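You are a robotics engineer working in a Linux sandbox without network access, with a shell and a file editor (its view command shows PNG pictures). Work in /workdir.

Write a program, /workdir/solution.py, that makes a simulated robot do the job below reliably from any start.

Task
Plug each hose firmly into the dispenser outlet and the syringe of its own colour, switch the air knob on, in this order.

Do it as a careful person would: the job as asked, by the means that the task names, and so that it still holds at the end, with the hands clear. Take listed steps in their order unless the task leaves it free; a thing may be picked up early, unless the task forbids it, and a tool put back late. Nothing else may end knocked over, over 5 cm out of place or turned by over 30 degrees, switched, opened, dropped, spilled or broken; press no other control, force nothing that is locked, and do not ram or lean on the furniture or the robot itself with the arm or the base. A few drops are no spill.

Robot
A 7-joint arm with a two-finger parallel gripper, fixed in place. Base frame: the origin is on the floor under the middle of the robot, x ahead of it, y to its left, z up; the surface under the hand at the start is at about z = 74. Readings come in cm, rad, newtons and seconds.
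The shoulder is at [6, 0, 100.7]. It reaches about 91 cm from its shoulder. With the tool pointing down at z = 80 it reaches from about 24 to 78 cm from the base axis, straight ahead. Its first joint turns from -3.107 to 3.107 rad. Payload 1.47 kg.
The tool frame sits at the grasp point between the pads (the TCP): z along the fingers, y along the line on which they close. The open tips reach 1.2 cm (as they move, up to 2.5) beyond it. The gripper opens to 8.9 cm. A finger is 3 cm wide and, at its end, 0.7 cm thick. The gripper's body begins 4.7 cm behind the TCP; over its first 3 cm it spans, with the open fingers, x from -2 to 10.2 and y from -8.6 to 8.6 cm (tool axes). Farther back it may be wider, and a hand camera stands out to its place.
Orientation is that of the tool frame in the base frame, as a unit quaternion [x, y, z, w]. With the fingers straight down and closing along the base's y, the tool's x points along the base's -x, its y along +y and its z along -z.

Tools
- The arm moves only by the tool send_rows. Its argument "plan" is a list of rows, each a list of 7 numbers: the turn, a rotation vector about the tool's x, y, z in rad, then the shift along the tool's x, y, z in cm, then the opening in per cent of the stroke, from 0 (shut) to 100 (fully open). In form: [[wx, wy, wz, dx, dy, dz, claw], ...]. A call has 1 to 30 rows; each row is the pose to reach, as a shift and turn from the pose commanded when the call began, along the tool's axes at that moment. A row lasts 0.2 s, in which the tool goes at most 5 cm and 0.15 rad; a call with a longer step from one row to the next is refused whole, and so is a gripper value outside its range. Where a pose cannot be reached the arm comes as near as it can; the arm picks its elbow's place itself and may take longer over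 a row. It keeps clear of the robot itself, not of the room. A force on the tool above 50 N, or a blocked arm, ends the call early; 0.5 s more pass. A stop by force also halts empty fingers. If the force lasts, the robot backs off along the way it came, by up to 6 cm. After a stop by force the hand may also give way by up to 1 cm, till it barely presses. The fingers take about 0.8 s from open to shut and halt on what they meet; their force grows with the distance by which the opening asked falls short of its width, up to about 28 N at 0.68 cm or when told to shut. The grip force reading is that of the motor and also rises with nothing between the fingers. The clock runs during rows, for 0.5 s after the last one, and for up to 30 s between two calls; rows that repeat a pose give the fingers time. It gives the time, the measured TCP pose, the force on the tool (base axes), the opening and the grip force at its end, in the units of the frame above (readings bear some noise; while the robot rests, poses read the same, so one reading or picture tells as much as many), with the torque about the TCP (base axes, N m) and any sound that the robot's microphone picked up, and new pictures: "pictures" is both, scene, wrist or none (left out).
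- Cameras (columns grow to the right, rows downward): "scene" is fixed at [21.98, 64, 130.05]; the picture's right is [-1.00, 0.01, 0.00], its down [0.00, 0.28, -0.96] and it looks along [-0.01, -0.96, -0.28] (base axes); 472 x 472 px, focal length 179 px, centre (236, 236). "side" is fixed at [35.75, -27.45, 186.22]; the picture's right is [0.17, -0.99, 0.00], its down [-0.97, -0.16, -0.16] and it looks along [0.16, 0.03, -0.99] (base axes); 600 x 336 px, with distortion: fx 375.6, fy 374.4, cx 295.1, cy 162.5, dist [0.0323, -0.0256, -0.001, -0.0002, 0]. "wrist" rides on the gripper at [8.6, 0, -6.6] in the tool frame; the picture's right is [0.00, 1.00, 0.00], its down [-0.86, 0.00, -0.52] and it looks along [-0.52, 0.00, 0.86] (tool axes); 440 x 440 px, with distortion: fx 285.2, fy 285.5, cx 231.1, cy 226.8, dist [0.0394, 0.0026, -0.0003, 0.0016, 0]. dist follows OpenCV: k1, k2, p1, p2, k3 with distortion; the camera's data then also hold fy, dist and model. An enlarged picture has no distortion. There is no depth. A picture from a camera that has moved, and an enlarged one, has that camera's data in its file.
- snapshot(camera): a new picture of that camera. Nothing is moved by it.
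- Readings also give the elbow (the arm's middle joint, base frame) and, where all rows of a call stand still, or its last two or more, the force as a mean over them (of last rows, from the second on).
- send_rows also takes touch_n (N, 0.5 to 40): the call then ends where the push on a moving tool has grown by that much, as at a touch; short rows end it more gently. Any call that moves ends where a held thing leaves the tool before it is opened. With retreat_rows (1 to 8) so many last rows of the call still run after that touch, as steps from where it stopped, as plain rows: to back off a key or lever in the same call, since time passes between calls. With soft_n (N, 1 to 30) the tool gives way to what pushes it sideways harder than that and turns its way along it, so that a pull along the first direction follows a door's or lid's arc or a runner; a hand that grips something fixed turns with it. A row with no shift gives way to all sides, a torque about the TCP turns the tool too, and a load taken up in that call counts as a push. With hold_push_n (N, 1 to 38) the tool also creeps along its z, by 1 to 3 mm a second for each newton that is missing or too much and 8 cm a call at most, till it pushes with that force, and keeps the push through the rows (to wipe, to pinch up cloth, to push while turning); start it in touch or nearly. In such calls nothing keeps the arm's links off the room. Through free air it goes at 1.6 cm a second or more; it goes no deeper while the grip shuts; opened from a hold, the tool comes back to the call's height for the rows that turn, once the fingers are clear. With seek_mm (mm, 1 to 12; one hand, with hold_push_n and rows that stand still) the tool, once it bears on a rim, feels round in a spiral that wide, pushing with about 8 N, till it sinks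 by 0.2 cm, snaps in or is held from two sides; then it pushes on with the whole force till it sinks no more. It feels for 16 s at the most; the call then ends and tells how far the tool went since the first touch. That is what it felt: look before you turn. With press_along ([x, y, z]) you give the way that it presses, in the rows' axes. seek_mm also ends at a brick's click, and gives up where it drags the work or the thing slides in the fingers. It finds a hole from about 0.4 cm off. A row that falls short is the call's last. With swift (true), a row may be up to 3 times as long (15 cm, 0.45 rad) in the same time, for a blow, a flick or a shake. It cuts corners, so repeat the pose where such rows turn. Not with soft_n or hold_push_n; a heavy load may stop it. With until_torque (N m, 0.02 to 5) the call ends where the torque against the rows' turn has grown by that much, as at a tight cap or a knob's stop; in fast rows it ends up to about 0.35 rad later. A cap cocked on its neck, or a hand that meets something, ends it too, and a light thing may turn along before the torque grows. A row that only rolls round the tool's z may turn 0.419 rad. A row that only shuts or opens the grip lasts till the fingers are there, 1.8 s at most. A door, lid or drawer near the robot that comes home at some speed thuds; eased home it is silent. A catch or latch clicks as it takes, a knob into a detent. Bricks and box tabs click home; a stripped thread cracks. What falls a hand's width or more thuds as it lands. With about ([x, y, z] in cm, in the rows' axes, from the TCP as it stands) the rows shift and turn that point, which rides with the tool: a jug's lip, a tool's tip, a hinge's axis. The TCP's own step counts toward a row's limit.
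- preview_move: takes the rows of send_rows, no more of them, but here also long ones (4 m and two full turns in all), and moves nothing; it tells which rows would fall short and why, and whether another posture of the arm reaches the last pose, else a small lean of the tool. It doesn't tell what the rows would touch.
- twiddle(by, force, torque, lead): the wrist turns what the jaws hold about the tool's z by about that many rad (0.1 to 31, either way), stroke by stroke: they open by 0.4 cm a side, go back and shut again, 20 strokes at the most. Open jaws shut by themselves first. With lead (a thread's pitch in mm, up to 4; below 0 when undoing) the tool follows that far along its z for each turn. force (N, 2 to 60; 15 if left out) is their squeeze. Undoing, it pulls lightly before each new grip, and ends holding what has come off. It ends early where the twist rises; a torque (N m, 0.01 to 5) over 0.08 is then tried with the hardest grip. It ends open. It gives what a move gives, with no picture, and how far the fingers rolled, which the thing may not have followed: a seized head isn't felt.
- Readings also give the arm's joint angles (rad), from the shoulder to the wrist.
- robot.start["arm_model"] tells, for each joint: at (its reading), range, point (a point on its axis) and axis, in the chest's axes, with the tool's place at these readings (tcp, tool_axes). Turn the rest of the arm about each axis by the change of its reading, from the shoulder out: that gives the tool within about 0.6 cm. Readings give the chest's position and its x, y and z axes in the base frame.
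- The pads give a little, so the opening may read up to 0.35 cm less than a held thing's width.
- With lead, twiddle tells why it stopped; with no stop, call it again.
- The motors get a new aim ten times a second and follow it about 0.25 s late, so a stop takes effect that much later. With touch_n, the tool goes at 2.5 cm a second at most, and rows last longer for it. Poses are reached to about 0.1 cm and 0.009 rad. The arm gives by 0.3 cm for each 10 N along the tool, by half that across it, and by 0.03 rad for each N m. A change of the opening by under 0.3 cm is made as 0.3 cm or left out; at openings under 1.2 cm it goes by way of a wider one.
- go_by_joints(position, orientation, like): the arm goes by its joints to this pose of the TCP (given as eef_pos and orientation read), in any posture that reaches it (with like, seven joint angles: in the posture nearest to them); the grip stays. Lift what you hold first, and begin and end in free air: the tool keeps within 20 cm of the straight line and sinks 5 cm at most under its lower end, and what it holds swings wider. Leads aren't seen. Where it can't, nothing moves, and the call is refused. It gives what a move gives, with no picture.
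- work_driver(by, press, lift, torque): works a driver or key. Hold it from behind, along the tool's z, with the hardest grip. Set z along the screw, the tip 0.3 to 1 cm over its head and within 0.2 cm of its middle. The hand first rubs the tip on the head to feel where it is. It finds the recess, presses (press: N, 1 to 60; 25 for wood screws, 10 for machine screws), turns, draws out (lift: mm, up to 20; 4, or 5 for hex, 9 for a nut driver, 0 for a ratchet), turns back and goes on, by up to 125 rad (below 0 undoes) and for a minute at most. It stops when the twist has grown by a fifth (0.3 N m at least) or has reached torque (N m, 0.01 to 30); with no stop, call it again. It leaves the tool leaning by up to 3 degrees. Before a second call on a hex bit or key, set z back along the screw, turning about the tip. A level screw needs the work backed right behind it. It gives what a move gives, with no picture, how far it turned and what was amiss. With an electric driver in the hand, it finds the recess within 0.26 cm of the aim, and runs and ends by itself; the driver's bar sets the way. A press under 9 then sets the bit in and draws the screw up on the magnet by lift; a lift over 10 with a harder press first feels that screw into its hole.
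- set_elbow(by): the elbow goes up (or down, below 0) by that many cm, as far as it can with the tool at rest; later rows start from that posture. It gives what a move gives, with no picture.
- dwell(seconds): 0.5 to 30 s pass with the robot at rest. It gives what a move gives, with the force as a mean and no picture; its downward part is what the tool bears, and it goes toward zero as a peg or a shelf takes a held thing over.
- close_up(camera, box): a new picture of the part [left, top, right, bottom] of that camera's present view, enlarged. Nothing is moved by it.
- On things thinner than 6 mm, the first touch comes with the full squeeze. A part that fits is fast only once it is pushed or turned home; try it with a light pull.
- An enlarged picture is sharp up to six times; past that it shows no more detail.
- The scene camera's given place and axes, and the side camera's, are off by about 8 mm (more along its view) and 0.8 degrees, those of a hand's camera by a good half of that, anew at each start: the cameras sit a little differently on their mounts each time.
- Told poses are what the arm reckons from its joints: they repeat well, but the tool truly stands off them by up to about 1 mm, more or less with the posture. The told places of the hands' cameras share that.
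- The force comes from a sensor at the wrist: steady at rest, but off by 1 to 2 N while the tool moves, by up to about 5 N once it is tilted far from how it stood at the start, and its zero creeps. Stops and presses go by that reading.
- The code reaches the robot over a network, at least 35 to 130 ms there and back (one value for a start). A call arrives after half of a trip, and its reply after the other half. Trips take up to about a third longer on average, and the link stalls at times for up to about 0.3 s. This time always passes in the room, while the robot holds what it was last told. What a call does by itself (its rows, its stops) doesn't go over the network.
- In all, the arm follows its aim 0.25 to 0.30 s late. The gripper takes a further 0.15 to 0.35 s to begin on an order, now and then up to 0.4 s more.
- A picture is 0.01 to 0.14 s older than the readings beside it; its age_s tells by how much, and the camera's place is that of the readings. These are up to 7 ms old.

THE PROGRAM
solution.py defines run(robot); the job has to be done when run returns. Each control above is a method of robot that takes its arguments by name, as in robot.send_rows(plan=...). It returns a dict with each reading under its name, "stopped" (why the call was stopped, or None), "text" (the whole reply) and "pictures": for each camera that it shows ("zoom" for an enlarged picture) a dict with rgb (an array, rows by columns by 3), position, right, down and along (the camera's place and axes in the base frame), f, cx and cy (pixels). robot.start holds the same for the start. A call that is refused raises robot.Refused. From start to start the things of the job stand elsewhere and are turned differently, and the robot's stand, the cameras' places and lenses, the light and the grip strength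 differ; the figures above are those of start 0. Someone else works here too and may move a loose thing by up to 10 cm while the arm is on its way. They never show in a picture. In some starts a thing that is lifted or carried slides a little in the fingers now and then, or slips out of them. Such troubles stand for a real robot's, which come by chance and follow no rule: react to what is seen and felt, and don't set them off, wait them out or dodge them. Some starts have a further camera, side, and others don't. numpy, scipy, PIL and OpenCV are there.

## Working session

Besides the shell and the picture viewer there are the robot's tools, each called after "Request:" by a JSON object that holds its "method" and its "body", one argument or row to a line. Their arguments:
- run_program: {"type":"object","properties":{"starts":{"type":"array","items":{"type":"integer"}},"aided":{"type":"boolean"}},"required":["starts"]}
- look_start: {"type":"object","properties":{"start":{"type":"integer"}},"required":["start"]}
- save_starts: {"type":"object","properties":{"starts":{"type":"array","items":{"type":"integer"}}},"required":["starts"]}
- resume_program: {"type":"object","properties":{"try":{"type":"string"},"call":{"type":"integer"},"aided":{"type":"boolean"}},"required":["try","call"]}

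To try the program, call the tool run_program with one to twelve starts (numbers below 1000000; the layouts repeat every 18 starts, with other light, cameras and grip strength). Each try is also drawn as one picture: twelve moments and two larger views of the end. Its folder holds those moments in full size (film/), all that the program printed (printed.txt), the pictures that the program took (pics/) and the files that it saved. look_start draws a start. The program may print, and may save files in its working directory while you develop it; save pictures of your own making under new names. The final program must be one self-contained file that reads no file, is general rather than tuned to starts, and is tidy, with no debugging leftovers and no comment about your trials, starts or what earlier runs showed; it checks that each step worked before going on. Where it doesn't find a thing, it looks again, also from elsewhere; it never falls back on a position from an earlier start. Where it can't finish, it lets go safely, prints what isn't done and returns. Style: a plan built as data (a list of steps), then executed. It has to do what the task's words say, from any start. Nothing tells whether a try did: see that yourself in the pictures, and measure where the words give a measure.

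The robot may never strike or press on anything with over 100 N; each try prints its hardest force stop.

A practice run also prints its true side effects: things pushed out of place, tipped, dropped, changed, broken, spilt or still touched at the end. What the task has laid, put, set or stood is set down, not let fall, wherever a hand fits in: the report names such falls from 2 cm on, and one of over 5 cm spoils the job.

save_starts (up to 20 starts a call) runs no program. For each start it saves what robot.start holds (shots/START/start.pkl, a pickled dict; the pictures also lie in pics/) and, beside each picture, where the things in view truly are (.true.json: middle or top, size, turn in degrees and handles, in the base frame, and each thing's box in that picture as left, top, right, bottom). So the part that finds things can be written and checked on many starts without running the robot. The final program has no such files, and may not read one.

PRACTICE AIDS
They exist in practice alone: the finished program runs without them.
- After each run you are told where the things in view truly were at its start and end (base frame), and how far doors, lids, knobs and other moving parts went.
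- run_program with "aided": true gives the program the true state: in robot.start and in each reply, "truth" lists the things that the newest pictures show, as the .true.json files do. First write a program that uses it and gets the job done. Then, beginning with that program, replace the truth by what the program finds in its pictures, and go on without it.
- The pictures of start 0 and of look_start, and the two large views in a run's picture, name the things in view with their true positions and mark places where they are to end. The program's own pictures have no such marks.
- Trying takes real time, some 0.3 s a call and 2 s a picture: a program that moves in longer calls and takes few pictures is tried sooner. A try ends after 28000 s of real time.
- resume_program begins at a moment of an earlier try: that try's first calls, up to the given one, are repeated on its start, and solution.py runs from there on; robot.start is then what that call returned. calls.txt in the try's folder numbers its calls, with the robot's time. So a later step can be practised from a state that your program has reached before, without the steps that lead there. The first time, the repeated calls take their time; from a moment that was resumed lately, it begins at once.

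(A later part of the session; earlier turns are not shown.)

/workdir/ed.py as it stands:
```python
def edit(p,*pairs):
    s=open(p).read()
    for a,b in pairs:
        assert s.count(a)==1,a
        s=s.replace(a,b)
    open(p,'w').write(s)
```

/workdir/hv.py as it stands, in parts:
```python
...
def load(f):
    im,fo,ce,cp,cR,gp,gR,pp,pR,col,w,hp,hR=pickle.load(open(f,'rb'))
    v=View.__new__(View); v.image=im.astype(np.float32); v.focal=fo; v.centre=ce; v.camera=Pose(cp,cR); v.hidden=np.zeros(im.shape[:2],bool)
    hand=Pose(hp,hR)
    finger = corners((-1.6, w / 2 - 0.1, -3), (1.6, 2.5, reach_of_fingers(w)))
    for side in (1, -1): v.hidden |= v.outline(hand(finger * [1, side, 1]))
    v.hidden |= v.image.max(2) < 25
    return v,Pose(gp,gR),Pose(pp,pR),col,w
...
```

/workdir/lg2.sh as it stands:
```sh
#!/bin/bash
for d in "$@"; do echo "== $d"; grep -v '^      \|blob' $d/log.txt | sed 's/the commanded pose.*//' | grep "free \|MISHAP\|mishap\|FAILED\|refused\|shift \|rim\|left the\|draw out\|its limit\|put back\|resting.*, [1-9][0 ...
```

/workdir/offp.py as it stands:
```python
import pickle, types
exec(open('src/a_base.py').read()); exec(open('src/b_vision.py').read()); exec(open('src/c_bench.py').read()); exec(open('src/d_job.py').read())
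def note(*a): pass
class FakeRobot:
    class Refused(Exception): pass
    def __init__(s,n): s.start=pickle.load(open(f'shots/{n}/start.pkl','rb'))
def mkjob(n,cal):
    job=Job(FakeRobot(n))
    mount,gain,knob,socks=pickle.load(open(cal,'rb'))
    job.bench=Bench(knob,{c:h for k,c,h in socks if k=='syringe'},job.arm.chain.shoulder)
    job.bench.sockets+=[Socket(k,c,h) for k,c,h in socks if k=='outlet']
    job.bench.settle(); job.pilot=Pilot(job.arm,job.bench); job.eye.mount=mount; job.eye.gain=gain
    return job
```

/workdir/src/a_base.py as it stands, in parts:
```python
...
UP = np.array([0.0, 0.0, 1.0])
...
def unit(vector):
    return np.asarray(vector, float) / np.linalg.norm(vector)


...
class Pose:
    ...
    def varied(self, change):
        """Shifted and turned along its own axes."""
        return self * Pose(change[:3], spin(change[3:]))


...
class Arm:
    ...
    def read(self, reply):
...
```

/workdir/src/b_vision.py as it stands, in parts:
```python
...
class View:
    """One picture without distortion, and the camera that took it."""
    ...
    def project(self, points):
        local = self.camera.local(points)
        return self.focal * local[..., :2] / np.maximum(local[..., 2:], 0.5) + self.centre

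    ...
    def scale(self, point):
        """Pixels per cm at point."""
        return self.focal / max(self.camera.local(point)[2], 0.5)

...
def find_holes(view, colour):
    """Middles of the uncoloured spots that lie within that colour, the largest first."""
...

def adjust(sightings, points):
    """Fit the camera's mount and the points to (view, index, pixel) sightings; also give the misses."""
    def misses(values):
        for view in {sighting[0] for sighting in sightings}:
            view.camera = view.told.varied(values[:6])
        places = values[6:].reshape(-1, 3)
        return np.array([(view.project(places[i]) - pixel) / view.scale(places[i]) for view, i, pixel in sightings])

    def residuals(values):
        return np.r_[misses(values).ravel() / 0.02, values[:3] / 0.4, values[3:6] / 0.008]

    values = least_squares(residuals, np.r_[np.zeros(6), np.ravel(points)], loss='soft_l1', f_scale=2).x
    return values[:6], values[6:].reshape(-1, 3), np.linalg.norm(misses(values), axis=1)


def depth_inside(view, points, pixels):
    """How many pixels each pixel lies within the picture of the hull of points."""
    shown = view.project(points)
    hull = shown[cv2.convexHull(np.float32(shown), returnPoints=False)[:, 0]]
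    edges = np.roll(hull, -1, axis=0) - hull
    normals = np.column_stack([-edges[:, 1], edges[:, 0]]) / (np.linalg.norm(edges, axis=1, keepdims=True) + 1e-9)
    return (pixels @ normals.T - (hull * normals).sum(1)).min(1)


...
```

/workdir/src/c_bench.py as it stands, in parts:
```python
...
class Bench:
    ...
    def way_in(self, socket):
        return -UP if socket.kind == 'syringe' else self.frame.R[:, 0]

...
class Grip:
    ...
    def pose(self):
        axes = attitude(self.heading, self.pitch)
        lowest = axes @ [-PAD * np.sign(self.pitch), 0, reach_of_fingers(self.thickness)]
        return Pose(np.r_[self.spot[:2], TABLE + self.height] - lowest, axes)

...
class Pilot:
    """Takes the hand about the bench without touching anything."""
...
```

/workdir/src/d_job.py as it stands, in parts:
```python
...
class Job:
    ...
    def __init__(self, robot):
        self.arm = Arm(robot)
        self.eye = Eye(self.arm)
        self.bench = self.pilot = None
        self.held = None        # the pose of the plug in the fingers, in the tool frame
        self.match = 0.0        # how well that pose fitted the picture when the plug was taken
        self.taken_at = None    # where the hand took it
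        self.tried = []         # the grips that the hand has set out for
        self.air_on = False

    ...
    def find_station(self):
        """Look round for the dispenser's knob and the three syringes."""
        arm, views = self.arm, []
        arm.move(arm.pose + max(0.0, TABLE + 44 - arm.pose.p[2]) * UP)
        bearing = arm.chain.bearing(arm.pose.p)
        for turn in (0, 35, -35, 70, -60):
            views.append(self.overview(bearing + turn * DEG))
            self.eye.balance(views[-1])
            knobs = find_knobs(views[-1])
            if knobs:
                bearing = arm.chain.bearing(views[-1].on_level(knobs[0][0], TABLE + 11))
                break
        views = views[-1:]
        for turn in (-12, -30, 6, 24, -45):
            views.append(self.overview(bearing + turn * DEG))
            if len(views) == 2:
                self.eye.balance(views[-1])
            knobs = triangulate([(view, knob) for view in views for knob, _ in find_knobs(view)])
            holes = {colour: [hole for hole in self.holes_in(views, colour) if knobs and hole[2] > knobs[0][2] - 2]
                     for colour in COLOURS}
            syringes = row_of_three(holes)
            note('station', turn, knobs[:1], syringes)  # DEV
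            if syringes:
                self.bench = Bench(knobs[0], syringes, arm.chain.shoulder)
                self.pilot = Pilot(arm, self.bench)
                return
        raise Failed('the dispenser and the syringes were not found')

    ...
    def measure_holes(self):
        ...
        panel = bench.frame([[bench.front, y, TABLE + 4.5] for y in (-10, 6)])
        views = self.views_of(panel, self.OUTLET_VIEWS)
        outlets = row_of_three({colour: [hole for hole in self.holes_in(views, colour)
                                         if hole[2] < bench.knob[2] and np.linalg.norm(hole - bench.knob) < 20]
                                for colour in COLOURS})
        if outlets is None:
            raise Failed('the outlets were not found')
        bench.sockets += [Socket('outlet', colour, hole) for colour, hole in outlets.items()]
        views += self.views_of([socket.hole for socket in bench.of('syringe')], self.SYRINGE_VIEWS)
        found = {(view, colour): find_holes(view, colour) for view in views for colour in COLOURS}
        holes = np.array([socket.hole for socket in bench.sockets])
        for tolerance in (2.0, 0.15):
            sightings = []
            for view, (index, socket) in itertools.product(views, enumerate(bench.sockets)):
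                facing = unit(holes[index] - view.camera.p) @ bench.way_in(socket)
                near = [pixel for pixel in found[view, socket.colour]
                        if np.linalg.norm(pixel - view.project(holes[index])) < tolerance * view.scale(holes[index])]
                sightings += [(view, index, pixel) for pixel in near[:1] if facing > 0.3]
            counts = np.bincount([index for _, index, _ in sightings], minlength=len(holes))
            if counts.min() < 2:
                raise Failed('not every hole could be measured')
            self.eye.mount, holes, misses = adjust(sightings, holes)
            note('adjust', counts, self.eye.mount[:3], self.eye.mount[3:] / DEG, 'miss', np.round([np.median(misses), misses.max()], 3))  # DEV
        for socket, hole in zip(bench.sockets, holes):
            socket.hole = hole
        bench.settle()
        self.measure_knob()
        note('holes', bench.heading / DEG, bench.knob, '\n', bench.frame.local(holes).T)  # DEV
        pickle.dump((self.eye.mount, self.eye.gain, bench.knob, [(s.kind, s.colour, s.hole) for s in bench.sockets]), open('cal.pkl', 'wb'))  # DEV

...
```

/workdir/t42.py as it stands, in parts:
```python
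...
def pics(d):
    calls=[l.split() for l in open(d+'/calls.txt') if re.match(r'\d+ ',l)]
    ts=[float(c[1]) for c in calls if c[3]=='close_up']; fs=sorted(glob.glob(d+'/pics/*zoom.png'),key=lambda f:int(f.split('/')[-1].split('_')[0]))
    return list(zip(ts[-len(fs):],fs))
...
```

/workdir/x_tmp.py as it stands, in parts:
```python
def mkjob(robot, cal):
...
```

View /workdir/m.png

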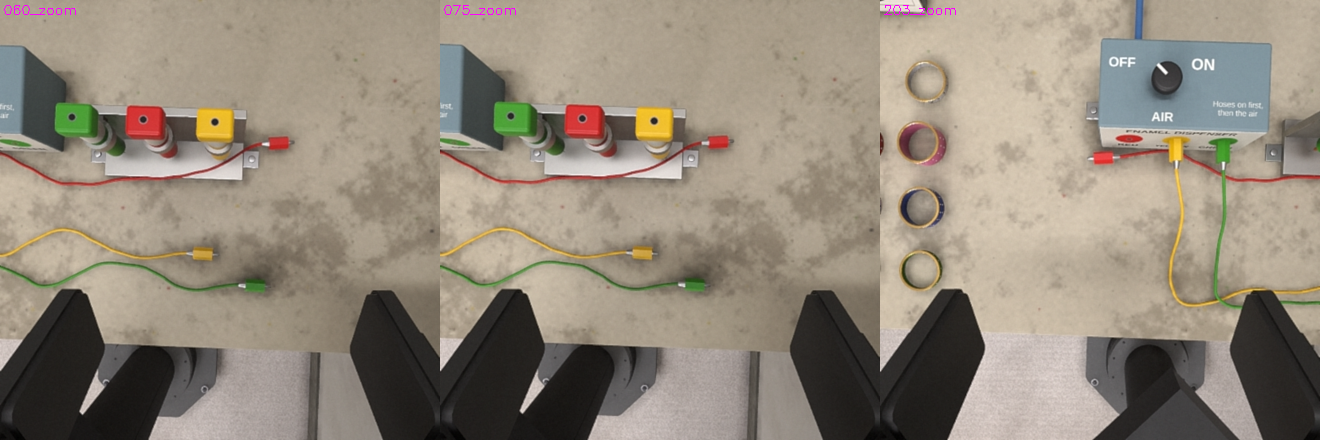

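```bash
cd /workdir && for d in runs/03[3-6]_* runs/042_*; do echo "$(basename $d) $(grep adjust $d/log.txt | tail -1) $(grep -c 'no view' <(head -12 $d/log.txt)) $(grep -A3 '^holes' $d/log.txt | tail -1)"; done | cut -c1-190; head -45 runs/042_start73/calls.txt | tr '\n' ';'; ls runs/042_start73/pics | head -50 | tr '\n' ' '
```

```text
033_start46 adjust [6 6 6 3 3 3] [ 0.15 -0.23  0.15] [-0.37  0.04  0.22] miss [0.01 0.06] 2  [ 88.56  88.55  88.57  78.68  78.64  78.59]]
033_start51 adjust [6 6 6 4 4 4] [-0.17 -0.03 -0.38] [-0.21  0.04  0.17] miss [0.01 0.02] 1  [ 88.46  88.48  88.45  78.46  78.48  78.5 ]]
034_start36 adjust [6 6 6 4 4 4] [-0.29 -0.06  0.11] [0.26 0.28 0.45] miss [0.01 0.03] 4  [ 88.48  88.46  88.49  78.56  78.54  78.53]]
034_start47 adjust [6 6 6 4 4 4] [-0.27 -0.22  0.22] [-0.52  0.19  0.24] miss [0.02 0.04] 0  [ 88.47  88.45  88.5   78.56  78.51  78.47]]
034_start67 adjust [6 6 6 4 4 4] [ 0.6  -0.46  0.19] [ 0.16  0.51 -0.97] miss [0.01 0.03] 0  [ 88.37  88.4   88.34  78.42  78.47  78.51]]
034_start69 adjust [6 6 6 4 4 4] [ 0.11  0.1  -0.12] [0.15 0.21 0.13] miss [0.02 0.03] 1  [ 88.43  88.43  88.44  78.45  78.43  78.4 ]]
035_start37 adjust [6 6 6 3 3 3] [ 0.41 -0.3   0.72] [-0.    0.34 -0.28] miss [0.01 0.02] 2  [ 88.44  88.45  88.43  78.49  78.5   78.52]]
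035_start38 adjust [6 6 6 4 4 4] [-0.24  0.24  0.18] [-0.27 -0.29  0.41] miss [0.01 0.03] 0  [ 88.49  88.5   88.49  78.57  78.58  78.59]]
035_start39 adjust [6 6 6 4 4 4] [-0.31 -0.26 -0.51] [-0.24  0.56 -0.12] miss [0.02 0.05] 4  [ 88.47  88.48  88.47  78.52  78.52  78.52]]
035_start40 adjust [6 6 6 4 4 4] [-0.27  0.55  0.11] [ 0.15  0.13 -0.07] miss [0.01 0.04] 0  [ 88.45  88.44  88.45  78.52  78.51  78.5 ]]
035_start41 adjust [6 6 6 4 4 4] [-0.06  0.09 -0.08] [ 0.49  0.01 -0.5 ] miss [0.01 0.02] 1  [ 88.48  88.48  88.47  78.52  78.51  78.49]]
035_start42 adjust [6 6 6 4 4 4] [-0.56 -0.06  0.5 ] [-0.07  0.03  0.01] miss [0.01 0.05] 2  [ 88.4   88.38  88.42  78.47  78.45  78.44]]
035_start45 adjust [6 6 6 4 4 4] [ 0.08 -0.06 -0.25] [ 0.08 -0.27  0.11] miss [0.02 0.04] 2  [ 88.49  88.48  88.48  78.55  78.56  78.57]]
035_start87 adjust [6 6 6 4 4 4] [-0.57 -0.01  0.71] [ 0.35 -0.28  0.44] miss [0.01 0.04] 1  [ 88.49  88.45  88.53  78.61  78.54  78.47]]
036_start105 adjust [6 6 6 4 4 4] [ 0.38 -0.38 -0.57] [-0.36 -0.11 -0.05] miss [0.01 0.03] 1  [ 88.39  88.4   88.37  78.45  78.47  78.49]]
036_start43 adjust [6 6 6 4 4 4] [ 0.03 -0.1   0.29] [-0.35 -0.15  0.27] miss [0.01 0.04] 2  [ 88.45  88.43  88.46  78.51  78.51  78.5 ]]
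036_start44 adjust [6 6 6 4 4 4] [-0.44 -0.61  0.41] [-0.31  0.3   0.28] miss [0.01 0.03] 1  [ 88.36  88.34  88.37  78.47  78.44  78.42]]
036_start48 adjust [6 6 6 3 3 3] [ 0.03  0.14 -0.34] [-0.25 -0.44 -0.24] miss [0.01 0.02] 2  [ 88.49  88.49  88.48  78.5   78.5   78.51]]
036_start50 adjust [6 6 6 4 4 4] [ 0.    0.12 -0.32] [ 0.67  0.08 -0.23] miss [0.01 0.03] 0  [ 88.56  88.56  88.55  78.58  78.59  78.6 ]]
036_start52 adjust [6 6 6 4 4 4] [-0.51 -0.37  0.72] [0.2  0.27 0.22] miss [0.02 0.03] 1  [ 88.48  88.44  88.52  78.57  78.52  78.48]]
036_start53 adjust [6 6 6 4 4 4] [0.16 0.05 0.85] [-0.18 -0.31  0.05] miss [0.02 0.04] 1  [ 88.42  88.44  88.4   78.47  78.51  78.54]]
036_start54 adjust [6 6 6 4 4 4] [ 0.11  0.33 -0.18] [0.17 0.12 0.09] miss [0.01 0.03] 4  [ 88.49  88.49  88.49  78.55  78.54  78.54]]
036_start55 adjust [6 6 6 3 3 3] [-0.62 -0.16 -0.29] [-0.08  0.23  0.03] miss [0.01 0.03] 2  [ 88.34  88.33  88.36  78.48  78.47  78.45]]
036_start56 adjust [6 6 6 4 4 4] [-0.35  0.05 -0.76] [-0.09  0.25  0.14] miss [0.02 0.04] 0  [ 88.48  88.47  88.49  78.55  78.55  78.54]]
036_start57 adjust [6 6 6 4 4 4] [-0.01  0.51 -0.14] [-0.11 -0.07 -0.11] miss [0.01 0.02] 4  [ 88.47  88.46  88.47  78.5   78.51  78.51]]
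036_start60 adjust [6 6 6 4 4 4] [ 0.4  -0.63  0.34] [ 0.73 -0.01  0.11] miss [0.01 0.02] 1  [ 88.45  88.45  88.44  78.45  78.46  78.47]]
042_start123 adjust [6 6 6 4 4 4] [-0.55  0.05  0.08] [ 0.36 -0.08  0.31] miss [0.01 0.04] 1  [ 88.48  88.47  88.48  78.54  78.51  78.49]]
042_start141 adjust [6 6 6 4 4 4] [ 0.29 -0.01  0.14] [-0.23  0.14  0.2 ] miss [0.02 0.03] 1  [ 88.4   88.38  88.43  78.52  78.49  78.45]]
042_start58 adjust [6 6 6 4 4 4] [-0.09 -0.23 -0.21] [0.09 0.11 0.61] miss [0.02 0.05] 0  [ 88.34  88.31  88.37  78.53  78.49  78.46]]
042_start59 adjust [6 6 6 4 4 4] [ 0.19 -0.2   0.32] [-0.49 -0.43  0.84] miss [0.02 0.11] 1  [ 88.45  88.44  88.46  78.56  78.54  78.52]]
042_start62 adjust [6 6 6 4 4 4] [-0.44  0.18  0.34] [ 0.55 -0.06 -0.34] miss [0.02 0.06] 1  [ 88.43  88.45  88.4   78.5   78.54  78.57]]
042_start63 adjust [6 6 6 4 4 4] [ 0.27 -0.25 -0.07] [-0.06  0.18  0.12] miss [0.01 0.03] 2  [ 88.47  88.47  88.47  78.53  78.54  78.54]]
042_start64 adjust [6 6 6 3 3 3] [0.27 0.24 0.93] [-0.53  0.42 -0.32] miss [0.02 0.04] 2  [ 88.42  88.43  88.42  78.51  78.52  78.55]]
042_start65 adjust [6 6 6 4 4 4] [-0.35  0.21  0.02] [ 0.11 -0.03 -0.19] miss [0.02 0.03] 0  [ 88.45  88.47  88.43  78.5   78.54  78.57]]
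042_start66 adjust [6 6 6 3 3 3] [-0.13 -0.3  -0.74] [ 0.15  0.06 -0.15] miss [0.02 0.04] 2  [ 88.44  88.44  88.43  78.55  78.55  78.57]]
042_start68 adjust [6 6 6 4 4 4] [-0.39  0.4  -0.45] [ 0.52 -0.08  0.92] miss [0.04 0.14] 0  [ 88.58  88.53  88.63  78.66  78.59  78.52]]
042_start73 adjust [6 6 6 3 3 3] [0.4  0.2  0.89] [ 0.05 -0.45 -2.2 ] miss [0.04 0.08] 2  [ 88.51  88.59  88.44  78.42  78.57  78.7 ]]
042_start85 adjust [6 6 6 4 4 4] [-0.23  0.46  0.29] [ 0.28  0.16 -0.43] miss [0.02 0.05] 0  [ 88.51  88.52  88.49  78.56  78.58  78.6 ]]
1 1.0 s send_rows;2 4.0 s go_by_joints;3 4.1 s close_up;4 5.6 s go_by_joints;5 5.7 s close_up;6 7.8 s go_by_joints;7 8.0 s close_up;8 12.1 s go_by_joints;9 13.1 s send_rows;10 13.2 s close_up;11 19.2 s go_by_joints;12 20.2 s send_rows;13 20.3 s close_up;14 25.9 s go_by_joints;15 27.1 s send_rows;16 27.2 s close_up;17 28.5 s send_rows;18 33.4 s go_by_joints;19 34.7 s send_rows;20 34.8 s close_up;21 36.1 s send_rows;22 42.0 s go_by_joints;23 43.2 s send_rows;24 43.4 s close_up;25 45.0 s send_rows;26 51.5 s go_by_joints;27 51.6 s close_up;28 53.5 s go_by_joints;29 53.7 s close_up;30 57.2 s go_by_joints;31 57.3 s close_up;32 59.5 s go_by_joints;33 59.6 s close_up;34 63.1 s go_by_joints;35 63.2 s close_up;36 66.0 s go_by_joints;37 67.2 s send_rows;38 67.3 s close_up;39 69.5 s send_rows;40 71.7 s go_by_joints;41 72.8 s send_rows;42 72.9 s close_up;43 74.7 s go_by_joints;44 75.7 s send_rows;45 75.8 s close_up;000_scene.json 000_scene.png 000_side.json 000_side.png 000_wrist.json 000_wrist.png 003_zoom.json 003_zoom.png 006_zoom.json 006_zoom.png 008_zoom.json 008_zoom.png 012_zoom.json 012_zoom.png 016_zoom.json 016_zoom.png 020_zoom.json 020_zoom.png 025_zoom.json 025_zoom.png 030_zoom.json 030_zoom.png 034_zoom.json 034_zoom.png 036_zoom.json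 036_zoom.png 039_zoom.json 039_zoom.png 041_zoom.json 041_zoom.png 044_zoom.json 044_zoom.png 047_zoom.json 047_zoom.png 052_zoom.json 052_zoom.png 056_zoom.json 056_zoom.png 060_zoom.json 060_zoom.png 061_zoom.json 061_zoom.png 075_zoom.json 075_zoom.png 091_zoom.json 091_zoom.png 106_zoom.json 106_zoom.png 121_zoom.json 121_zoom.png 
```

```bash
cd /workdir && cat > t53.py <<'EOF'
exec(open('t42.py').read().split("if __name__")[0])
np.set_printoptions(precision=2,suppress=True,linewidth=200)
def raw(f,job):
    d=json.load(open(f[:-4]+'.json')); d['rgb']=np.array(Image.open(f).convert('RGB')); return View(d,job.eye.mount,job.eye.gain)
def sightings_of(d,upto=17):
    n=int(d.split('start')[1])%18; job=mkjob(n,d+'/cal.pkl'); P=pics(d); b=job.bench; out=[]
    t0=float(re.search(r'^([\d.]+) free',open(d+'/log.txt').read(),re.M)[1])
    for t,f in P:
        if t>t0+0.3: break
        v=raw(f,job); v.name=f.split('/')[-1][:3]
        for i,s in enumerate(b.sockets):
            facing=unit(s.hole-v.camera.p)@b.way_in(s)
            near=[p for p in find_holes(v,s.colour) if np.linalg.norm(p-v.project(s.hole))<(0.3 if v.focal>300 else 1.5)*v.scale(s.hole)]
            if near and facing>0.3: out.append((v,i,near[0]))
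    return job,out
if __name__=='__main__':
    job,S=sightings_of('runs/042_start73'); ref=mkjob(1,'runs/035_start37/cal.pkl').bench
    true=np.array([next(r.hole for r in ref.sockets if str(r)==str(s)) for s in job.bench.sockets])
    for mount in (job.eye.mount,np.zeros(6)):
      print('mount',mount)
      for v in dict.fromkeys(s[0] for s in S):
        v.camera=v.told.varied(mount); H=true if not mount.any() else [s.hole for s in job.bench.sockets]
        print(v.name,round(v.focal),*[f'{i}:{(v.project(H[i])-p)/v.scale(H[i])}' for w,i,p in S if w is v])
EOF
python t53.py; python - <<'EOF'
from PIL import Image
import numpy as np
fs=[f'runs/042_start73/pics/{k:03d}_zoom.png' for k in (12,16,20,25,30,34,36,39,41,44)]
a=[np.array(Image.open(f).convert('RGB').resize((260,260))) for f in fs]
Image.fromarray(np.vstack([np.hstack(a[:5]),np.hstack(a[5:])])).save('m.png')
EOF
```

```text
mount [ 0.4   0.2   0.89  0.   -0.01 -0.04]
006 293 0:[-0.03  0.54] 1:[-0.    0.53] 2:[-0.05  0.54]
008 293 0:[ 0.13 -0.15] 1:[ 0.15 -0.18] 2:[ 0.1  -0.13]
012 716 3:[ 0.   -0.04] 4:[ 0.   -0.03] 5:[-0.   -0.01]
016 716 3:[-0.01  0.05] 4:[-0.01  0.06] 5:[-0.02  0.06]
030 531 3:[-0.05 -0.01] 4:[-0.04 -0.01] 5:[-0.02 -0.02]
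034 469 0:[-0.05  0.02] 1:[0.   0.01] 2:[0.01 0.05]
036 554 0:[0.02 0.03] 1:[0.02 0.03] 2:[0.02 0.03]
039 510 0:[-0.01 -0.04] 1:[ 0.01 -0.05] 2:[ 0.   -0.04]
041 700 0:[-0.03 -0.  ] 1:[0.   0.01] 2:[ 0.01 -0.02]
044 685 0:[-0.02 -0.03] 1:[ 0.02 -0.02] 2:[-0.04 -0.05]
047 514 0:[0.08 0.01] 1:[0.08 0.02] 2:[0.07 0.01]
060 293 0:[ 0.25 -0.35] 1:[ 0.26 -0.36] 2:[ 0.26 -0.31]
061 293 0:[ 0.25 -0.34] 1:[ 0.27 -0.36] 2:[ 0.27 -0.31]
mount [0. 0. 0. 0. 0. 0.]
006 293 0:[-0.44  0.25] 1:[-0.62  0.26] 2:[-0.27  0.25]
008 293 0:[0.08 0.23] 1:[-0.05  0.27] 2:[0.19 0.19]
012 716 3:[-0.19  0.51] 4:[-0.04  0.38] 5:[0.08 0.27]
016 716 3:[-0.29  0.26] 4:[-0.14  0.35] 5:[0.04 0.45]
030 531 3:[-0.33  0.43] 4:[-0.08  0.36] 5:[0.13 0.31]
034 469 0:[-0.09  0.39] 1:[0.24 0.43] 2:[-0.43  0.36]
036 554 0:[0.02 0.26] 1:[0.02 0.54] 2:[0.02 0.01]
039 510 0:[0.21 0.23] 1:[-0.08  0.24] 2:[0.47 0.22]
041 700 0:[0.06 0.25] 1:[-0.15  0.24] 2:[0.24 0.24]
044 685 0:[0.01 0.43] 1:[0.15 0.24] 2:[-0.19  0.67]
047 514 0:[0.32 0.3 ] 1:[0.03 0.31] 2:[0.6 0.3]
060 293 0:[0.45 0.39] 1:[0.26 0.4 ] 2:[0.62 0.39]
061 293 0:[0.45 0.4 ] 1:[0.26 0.41] 2:[0.62 0.4 ]
```

View /workdir/m.png

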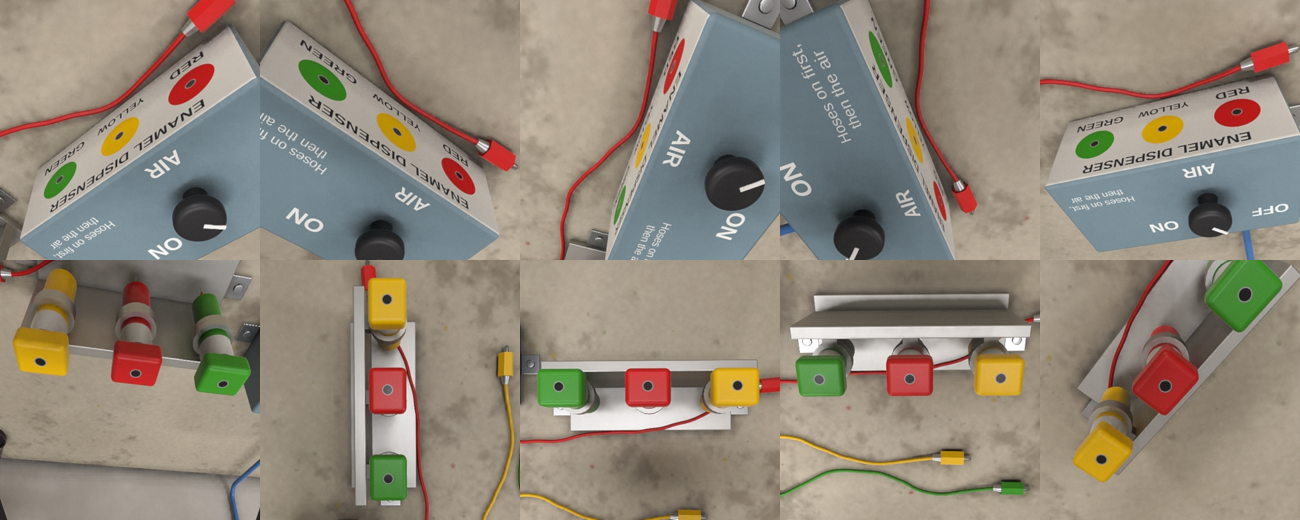

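```bash
cd /workdir && cat > t54.py <<'EOF'
exec(open('t53.py').read().split("if __name__=='__main__':\n    job,S")[0])
import os
data={}
for d in sorted(glob.glob('runs/03[03456]_*')+glob.glob('runs/042_*')):
    job,S=sightings_of(d)
    for v in {s[0] for s in S}: v.image=None; v.__dict__.pop('chroma',None); v.__dict__.pop('strength',None); v.hidden=None
    data[d]=([(v.name,v.focal,v.centre,v.told.p,v.told.R,i,p) for v,i,p in S],np.array([s.hole for s in job.bench.sockets]),job.eye.mount,job.bench.knob)
pickle.dump(data,open('sight.pkl','wb'))
EOF
time python t54.py
cat > t55.py <<'EOF'
exec(open('offp.py').read())
np.set_printoptions(precision=2,suppress=True,linewidth=200)
data=pickle.load(open('sight.pkl','rb'))
def build(L):
    V={}
    for name,f,c,p,R,i,px in L:
        if name not in V:
            v=View.__new__(View); v.focal=f; v.centre=c; v.told=Pose(p,R); v.name=name; V[name]=v
    return [(V[l[0]],l[5],l[6]) for l in L]
def adjust2(sightings, points, sv, sp, row, rot=0.008):
    views=list(dict.fromkeys(s[0] for s in sightings)); which=np.array([views.index(s[0]) for s in sightings])
    def misses(values):
        for view in views: view.camera = view.told.varied(values[:6])
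        places = values[6:].reshape(-1, 3)
        return np.array([(view.project(places[i]) - pixel) / view.scale(places[i]) for view, i, pixel in sightings])
    sig=np.array([sp*(2.0 if s[0].focal<300 else 1) for s in sightings])[:,None]
    def residuals(values):
        m=misses(values); common=np.array([m[which==k].mean(0) for k in range(len(views))])
        rows=values[6:].reshape(2,3,3)
        return np.r_[((m-common[which])/sig).ravel(), common.ravel()/sv, np.diff(rows[...,2]).ravel()/row, values[:3]/0.4, values[3:6]/rot]
    values = least_squares(residuals, np.r_[np.zeros(6), np.ravel(points)], loss='soft_l1', f_scale=2).x
    return values[:6], values[6:].reshape(-1, 3), misses(values)
def evaluate(name,fit,use):
    out=[]
    for d,(L,holes,mount,knob) in data.items():
        S=build(L); last=[s for s in S if s[0].focal<300 and int(s[0].name)>40]
        T=[s for s in S if s[0].focal>300 or (use>=1 and int(s[0].name)<40) or (use>=2 and s[0] is last[0][0] if last else False)]
        m,H,_=fit(T,holes)
        rows=[H[:3],H[3:]]; al=np.linalg.svd(np.vstack([r-r.mean(0) for r in rows])[:,:2])[2][0]; hd=(np.degrees(np.arctan2(al[1],al[0]))+22.5)%45-22.5
        res=0
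        if last:
            v=last[0][0]; v.camera=v.told.varied(m); res=np.linalg.norm(np.mean([(v.project(H[i])-p)/v.scale(H[i]) for w,i,p in last if w is v],0))
        a=np.r_[al,0]; n=np.cross(a,UP); dd=H[:3].mean(0)-H[3:].mean(0)
        out.append([hd,np.ptp(H[3:,2]),res,abs(dd@n),abs(dd@a),H[:3,2].mean(),H[3:,2].mean(),np.degrees(m[5])])
    o=np.array(out); print(f'{name:22s} heading rms {np.sqrt((o[:,0]**2).mean()):.2f} max {abs(o[:,0]).max():.2f} | slope max {o[:,1].max():.2f} | wide res mean {o[:,2].mean():.3f} max {o[:,2].max():.2f} | sd u,v,zs,zo',np.round(o[:,3:7].std(0),3),'maxdev',np.round(abs(o[:,3:7]-np.median(o[:,3:7],0)).max(0),2),'roll sd',o[:,7].std().round(2),flush=True)
if __name__=='__main__':
    evaluate('old',adjust,0)
    for use in (0,1,2):
        for sv,sp,row in ((0.05,0.01,1e3),(0.05,0.01,0.01)):
            evaluate(f'use{use} {sv} {sp} {row}',lambda T,h:adjust2(T,h,sv,sp,row),use)
EOF
time python t55.py
```

```text
old                    heading rms 0.46 max 2.07 | slope max 0.27 | wide res mean 0.091 max 0.43 | sd u,v,zs,zo [0.15 0.02 0.06 0.05] maxdev [0.81 0.08 0.17 0.14] roll sd 0.5
use0 0.05 0.01 1000.0  heading rms 0.13 max 0.44 | slope max 0.05 | wide res mean 0.049 max 0.16 | sd u,v,zs,zo [0.04 0.02 0.05 0.05] maxdev [0.12 0.07 0.19 0.14] roll sd 0.21
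use0 0.05 0.01 0.01    heading rms 0.09 max 0.25 | slope max 0.01 | wide res mean 0.047 max 0.16 | sd u,v,zs,zo [0.02 0.02 0.05 0.05] maxdev [0.09 0.06 0.19 0.14] roll sd 0.27
use1 0.05 0.01 1000.0  heading rms 0.06 max 0.22 | slope max 0.05 | wide res mean 0.037 max 0.12 | sd u,v,zs,zo [0.02 0.03 0.05 0.04] maxdev [0.06 0.08 0.2  0.12] roll sd 0.25
use1 0.05 0.01 0.01    heading rms 0.07 max 0.23 | slope max 0.01 | wide res mean 0.035 max 0.12 | sd u,v,zs,zo [0.03 0.02 0.05 0.04] maxdev [0.08 0.06 0.2  0.12] roll sd 0.28
use2 0.05 0.01 1000.0  heading rms 0.06 max 0.19 | slope max 0.05 | wide res mean 0.026 max 0.10 | sd u,v,zs,zo [0.02 0.03 0.05 0.04] maxdev [0.06 0.08 0.19 0.12] roll sd 0.26
use2 0.05 0.01 0.01    heading rms 0.07 max 0.25 | slope max 0.01 | wide res mean 0.026 max 0.10 | sd u,v,zs,zo [0.03 0.02 0.05 0.04] maxdev [0.07 0.06 0.19 0.13] roll sd 0.28
real	1m35.311s
user	1m32.051s
sys	0m2.148s

real	0m46.435s
user	0m46.573s
sys	0m0.048s
```

```bash
cd /workdir && python - <<'EOF'
from ed import edit
s=open('src/b_vision.py').read()
old=s[s.index("def adjust("):s.index("def depth_inside")]
new='''def adjust(sightings, points):
    """Fit the camera's mount and two level rows of points to (view, index, pixel) sightings.

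    The misses of one view share an offset, for the hand truly stands a little off its told pose.
    """
    same = np.array([[one is other for one, *_ in sightings] for other, *_ in sightings], float)
    share = same.sum(1, keepdims=True)
    doubt = np.array([[0.02 if view.scale(points[index]) < 12 else 0.01] for view, index, _ in sightings])

    def residuals(values):
        for view in {view for view, *_ in sightings}:
            view.camera = view.told.varied(values[:6])
        places = values[6:].reshape(-1, 3)
        misses = np.array([(view.project(places[i]) - pixel) / view.scale(places[i]) for view, i, pixel in sightings])
        offsets = same @ misses / share
        return np.r_[((misses - offsets) / doubt).ravel(), (offsets / np.sqrt(share)).ravel() / 0.05,
                     np.diff(places[:, 2].reshape(2, -1)).ravel() / 0.01, values[:3] / 0.4, values[3:6] / 0.008]

    values = least_squares(residuals, np.r_[np.zeros(6), np.ravel(points)], loss='soft_l1', f_scale=2).x
    return values[:6], values[6:].reshape(-1, 3)


'''
edit('src/b_vision.py',(old,new))
edit('src/d_job.py',("            self.eye.mount, holes, misses = adjust(sightings, holes)\n","            self.eye.mount, holes = adjust(sightings, holes)\n"),
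 (", 'miss', np.round([np.median(misses), misses.max()], 3))",")"),
 ("        self.bench = self.pilot = None\n","        self.bench = self.pilot = None\n        self.overviews = []     # the wide views in which the station was found\n"),
 ("                self.pilot = Pilot(arm, self.bench)\n","                self.pilot, self.overviews = Pilot(arm, self.bench), views\n"),
 ("self.SYRINGE_VIEWS)\n        found","self.SYRINGE_VIEWS) + self.overviews\n        found"),
 ("for tolerance in (2.0, 0.15):","for tolerance in (2.0, 0.2):"),
 ("                sightings += [(view, index, pixel) for pixel in near[:1] if facing > 0.3]\n","                sightings += [(view, index, pixel) for pixel in near[:1] if facing > 0.3]\n"))
EOF
cat > t56.py <<'EOF'
exec(open('t55.py').read().split("if __name__")[0])
def fit(T,h):
    for v,_,_ in T: v.camera=v.told
    return (*adjust(T,h),None)
evaluate('new',fit,1)
EOF
python t56.py; awk '/^271.1 free/,/^487/' runs/042_start85/log.txt | grep "free\|crossings\|shift" | sed 's/np.True_/T/g; s/np.False_/F/g' | cut -c1-140; python pat.py runs/042_start85 4 330 76.0 271.1 300.1 329.5 358.1 386.0 413.9 505.8
```

```text
new                    heading rms 0.07 max 0.23 | slope max 0.01 | wide res mean 0.035 max 0.12 | sd u,v,zs,zo [0.03 0.02 0.05 0.04] maxdev [0.07 0.06 0.2  0.13] roll sd 0.28
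271.1 free green syringe [-21.25 -29.27  74.75] -94 True [(False, True), (False, True), (False, True)]
   crossings red green [-20.59 -38.13  74.79] [-20.71 -31.04  74.45] [] []
   crossings red green [-20.59 -38.13  74.79] [-18.9  -14.03  74.45] [] []
   crossings red green [-20.59 -38.13  74.79] [-20.07 -10.11  74.45] [] []
   shift [-21.2  -29.27  74.75] -79 12 1.732 0.1 [-3.91  0.07  0.  ] 6
300.1 free green syringe [-25.41 -30.46  74.76] -89 True [(False, True), (False, True), (False, True)]
   crossings red green [-19.69 -36.42  74.8 ] [-24.25 -31.28  74.45] [] []
   crossings red green [-19.69 -36.42  74.8 ] [-25.12 -27.35  74.45] [] []
   crossings red green [-19.69 -36.42  74.8 ] [-21.38 -15.8   74.45] [25.76] [25.99]
   shift [-20.04 -35.82  74.8 ] -45 -15 1.732 0.1 [-5.07  6.16  0.  ] 6
329.5 free green syringe [-25.28 -30.47  74.77] -91 True [(False, True), (False, True), (False, True)]
   crossings red green [-25.77 -35.21  74.76] [-25.73 -32.15  74.45] [] []
   crossings red green [-25.77 -35.21  74.76] [-25.65 -24.14  74.45] [13.77] []
   shift [-25.77 -35.21  74.76] -83 25 1.732 0.1 [3.45 0.   0.  ] 6
358.1 free green syringe [-25.35 -30.55  74.75] -93 True [(False, True), (False, True), (True, True)]
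   crossings red green [-22.45 -35.59  74.8 ] [-24.49 -32.07  74.45] [ 6.95 11.74] []
   shift [-22.45 -35.59  74.8 ] -73 25 1.732 0.1 [-2.92  1.49  0.  ] 6
386.0 free green syringe [-25.22 -30.43  74.77] -89 True [(False, True), (False, True), (False, True)]
   shift [-25.2  -30.42  74.75] -92 0 1.732 0.51 [2.87 0.   0.  ] 6
413.9 free green syringe [-22.56 -30.65  74.76] -77 True [(True, True), (True, True), (True, True)]
['runs/042_start85/pics/062_zoom.png', 'runs/042_start85/pics/213_zoom.png', 'runs/042_start85/pics/233_zoom.png', 'runs/042_start85/pics/252_zoom.png', 'runs/042_start85/pics/269_zoom.png', 'runs/042_start85/pics/286_zoom.png', 'runs/042_start85/pics/302_zoom.png', 'runs/042_start85/pics/364_zoom.png']
```

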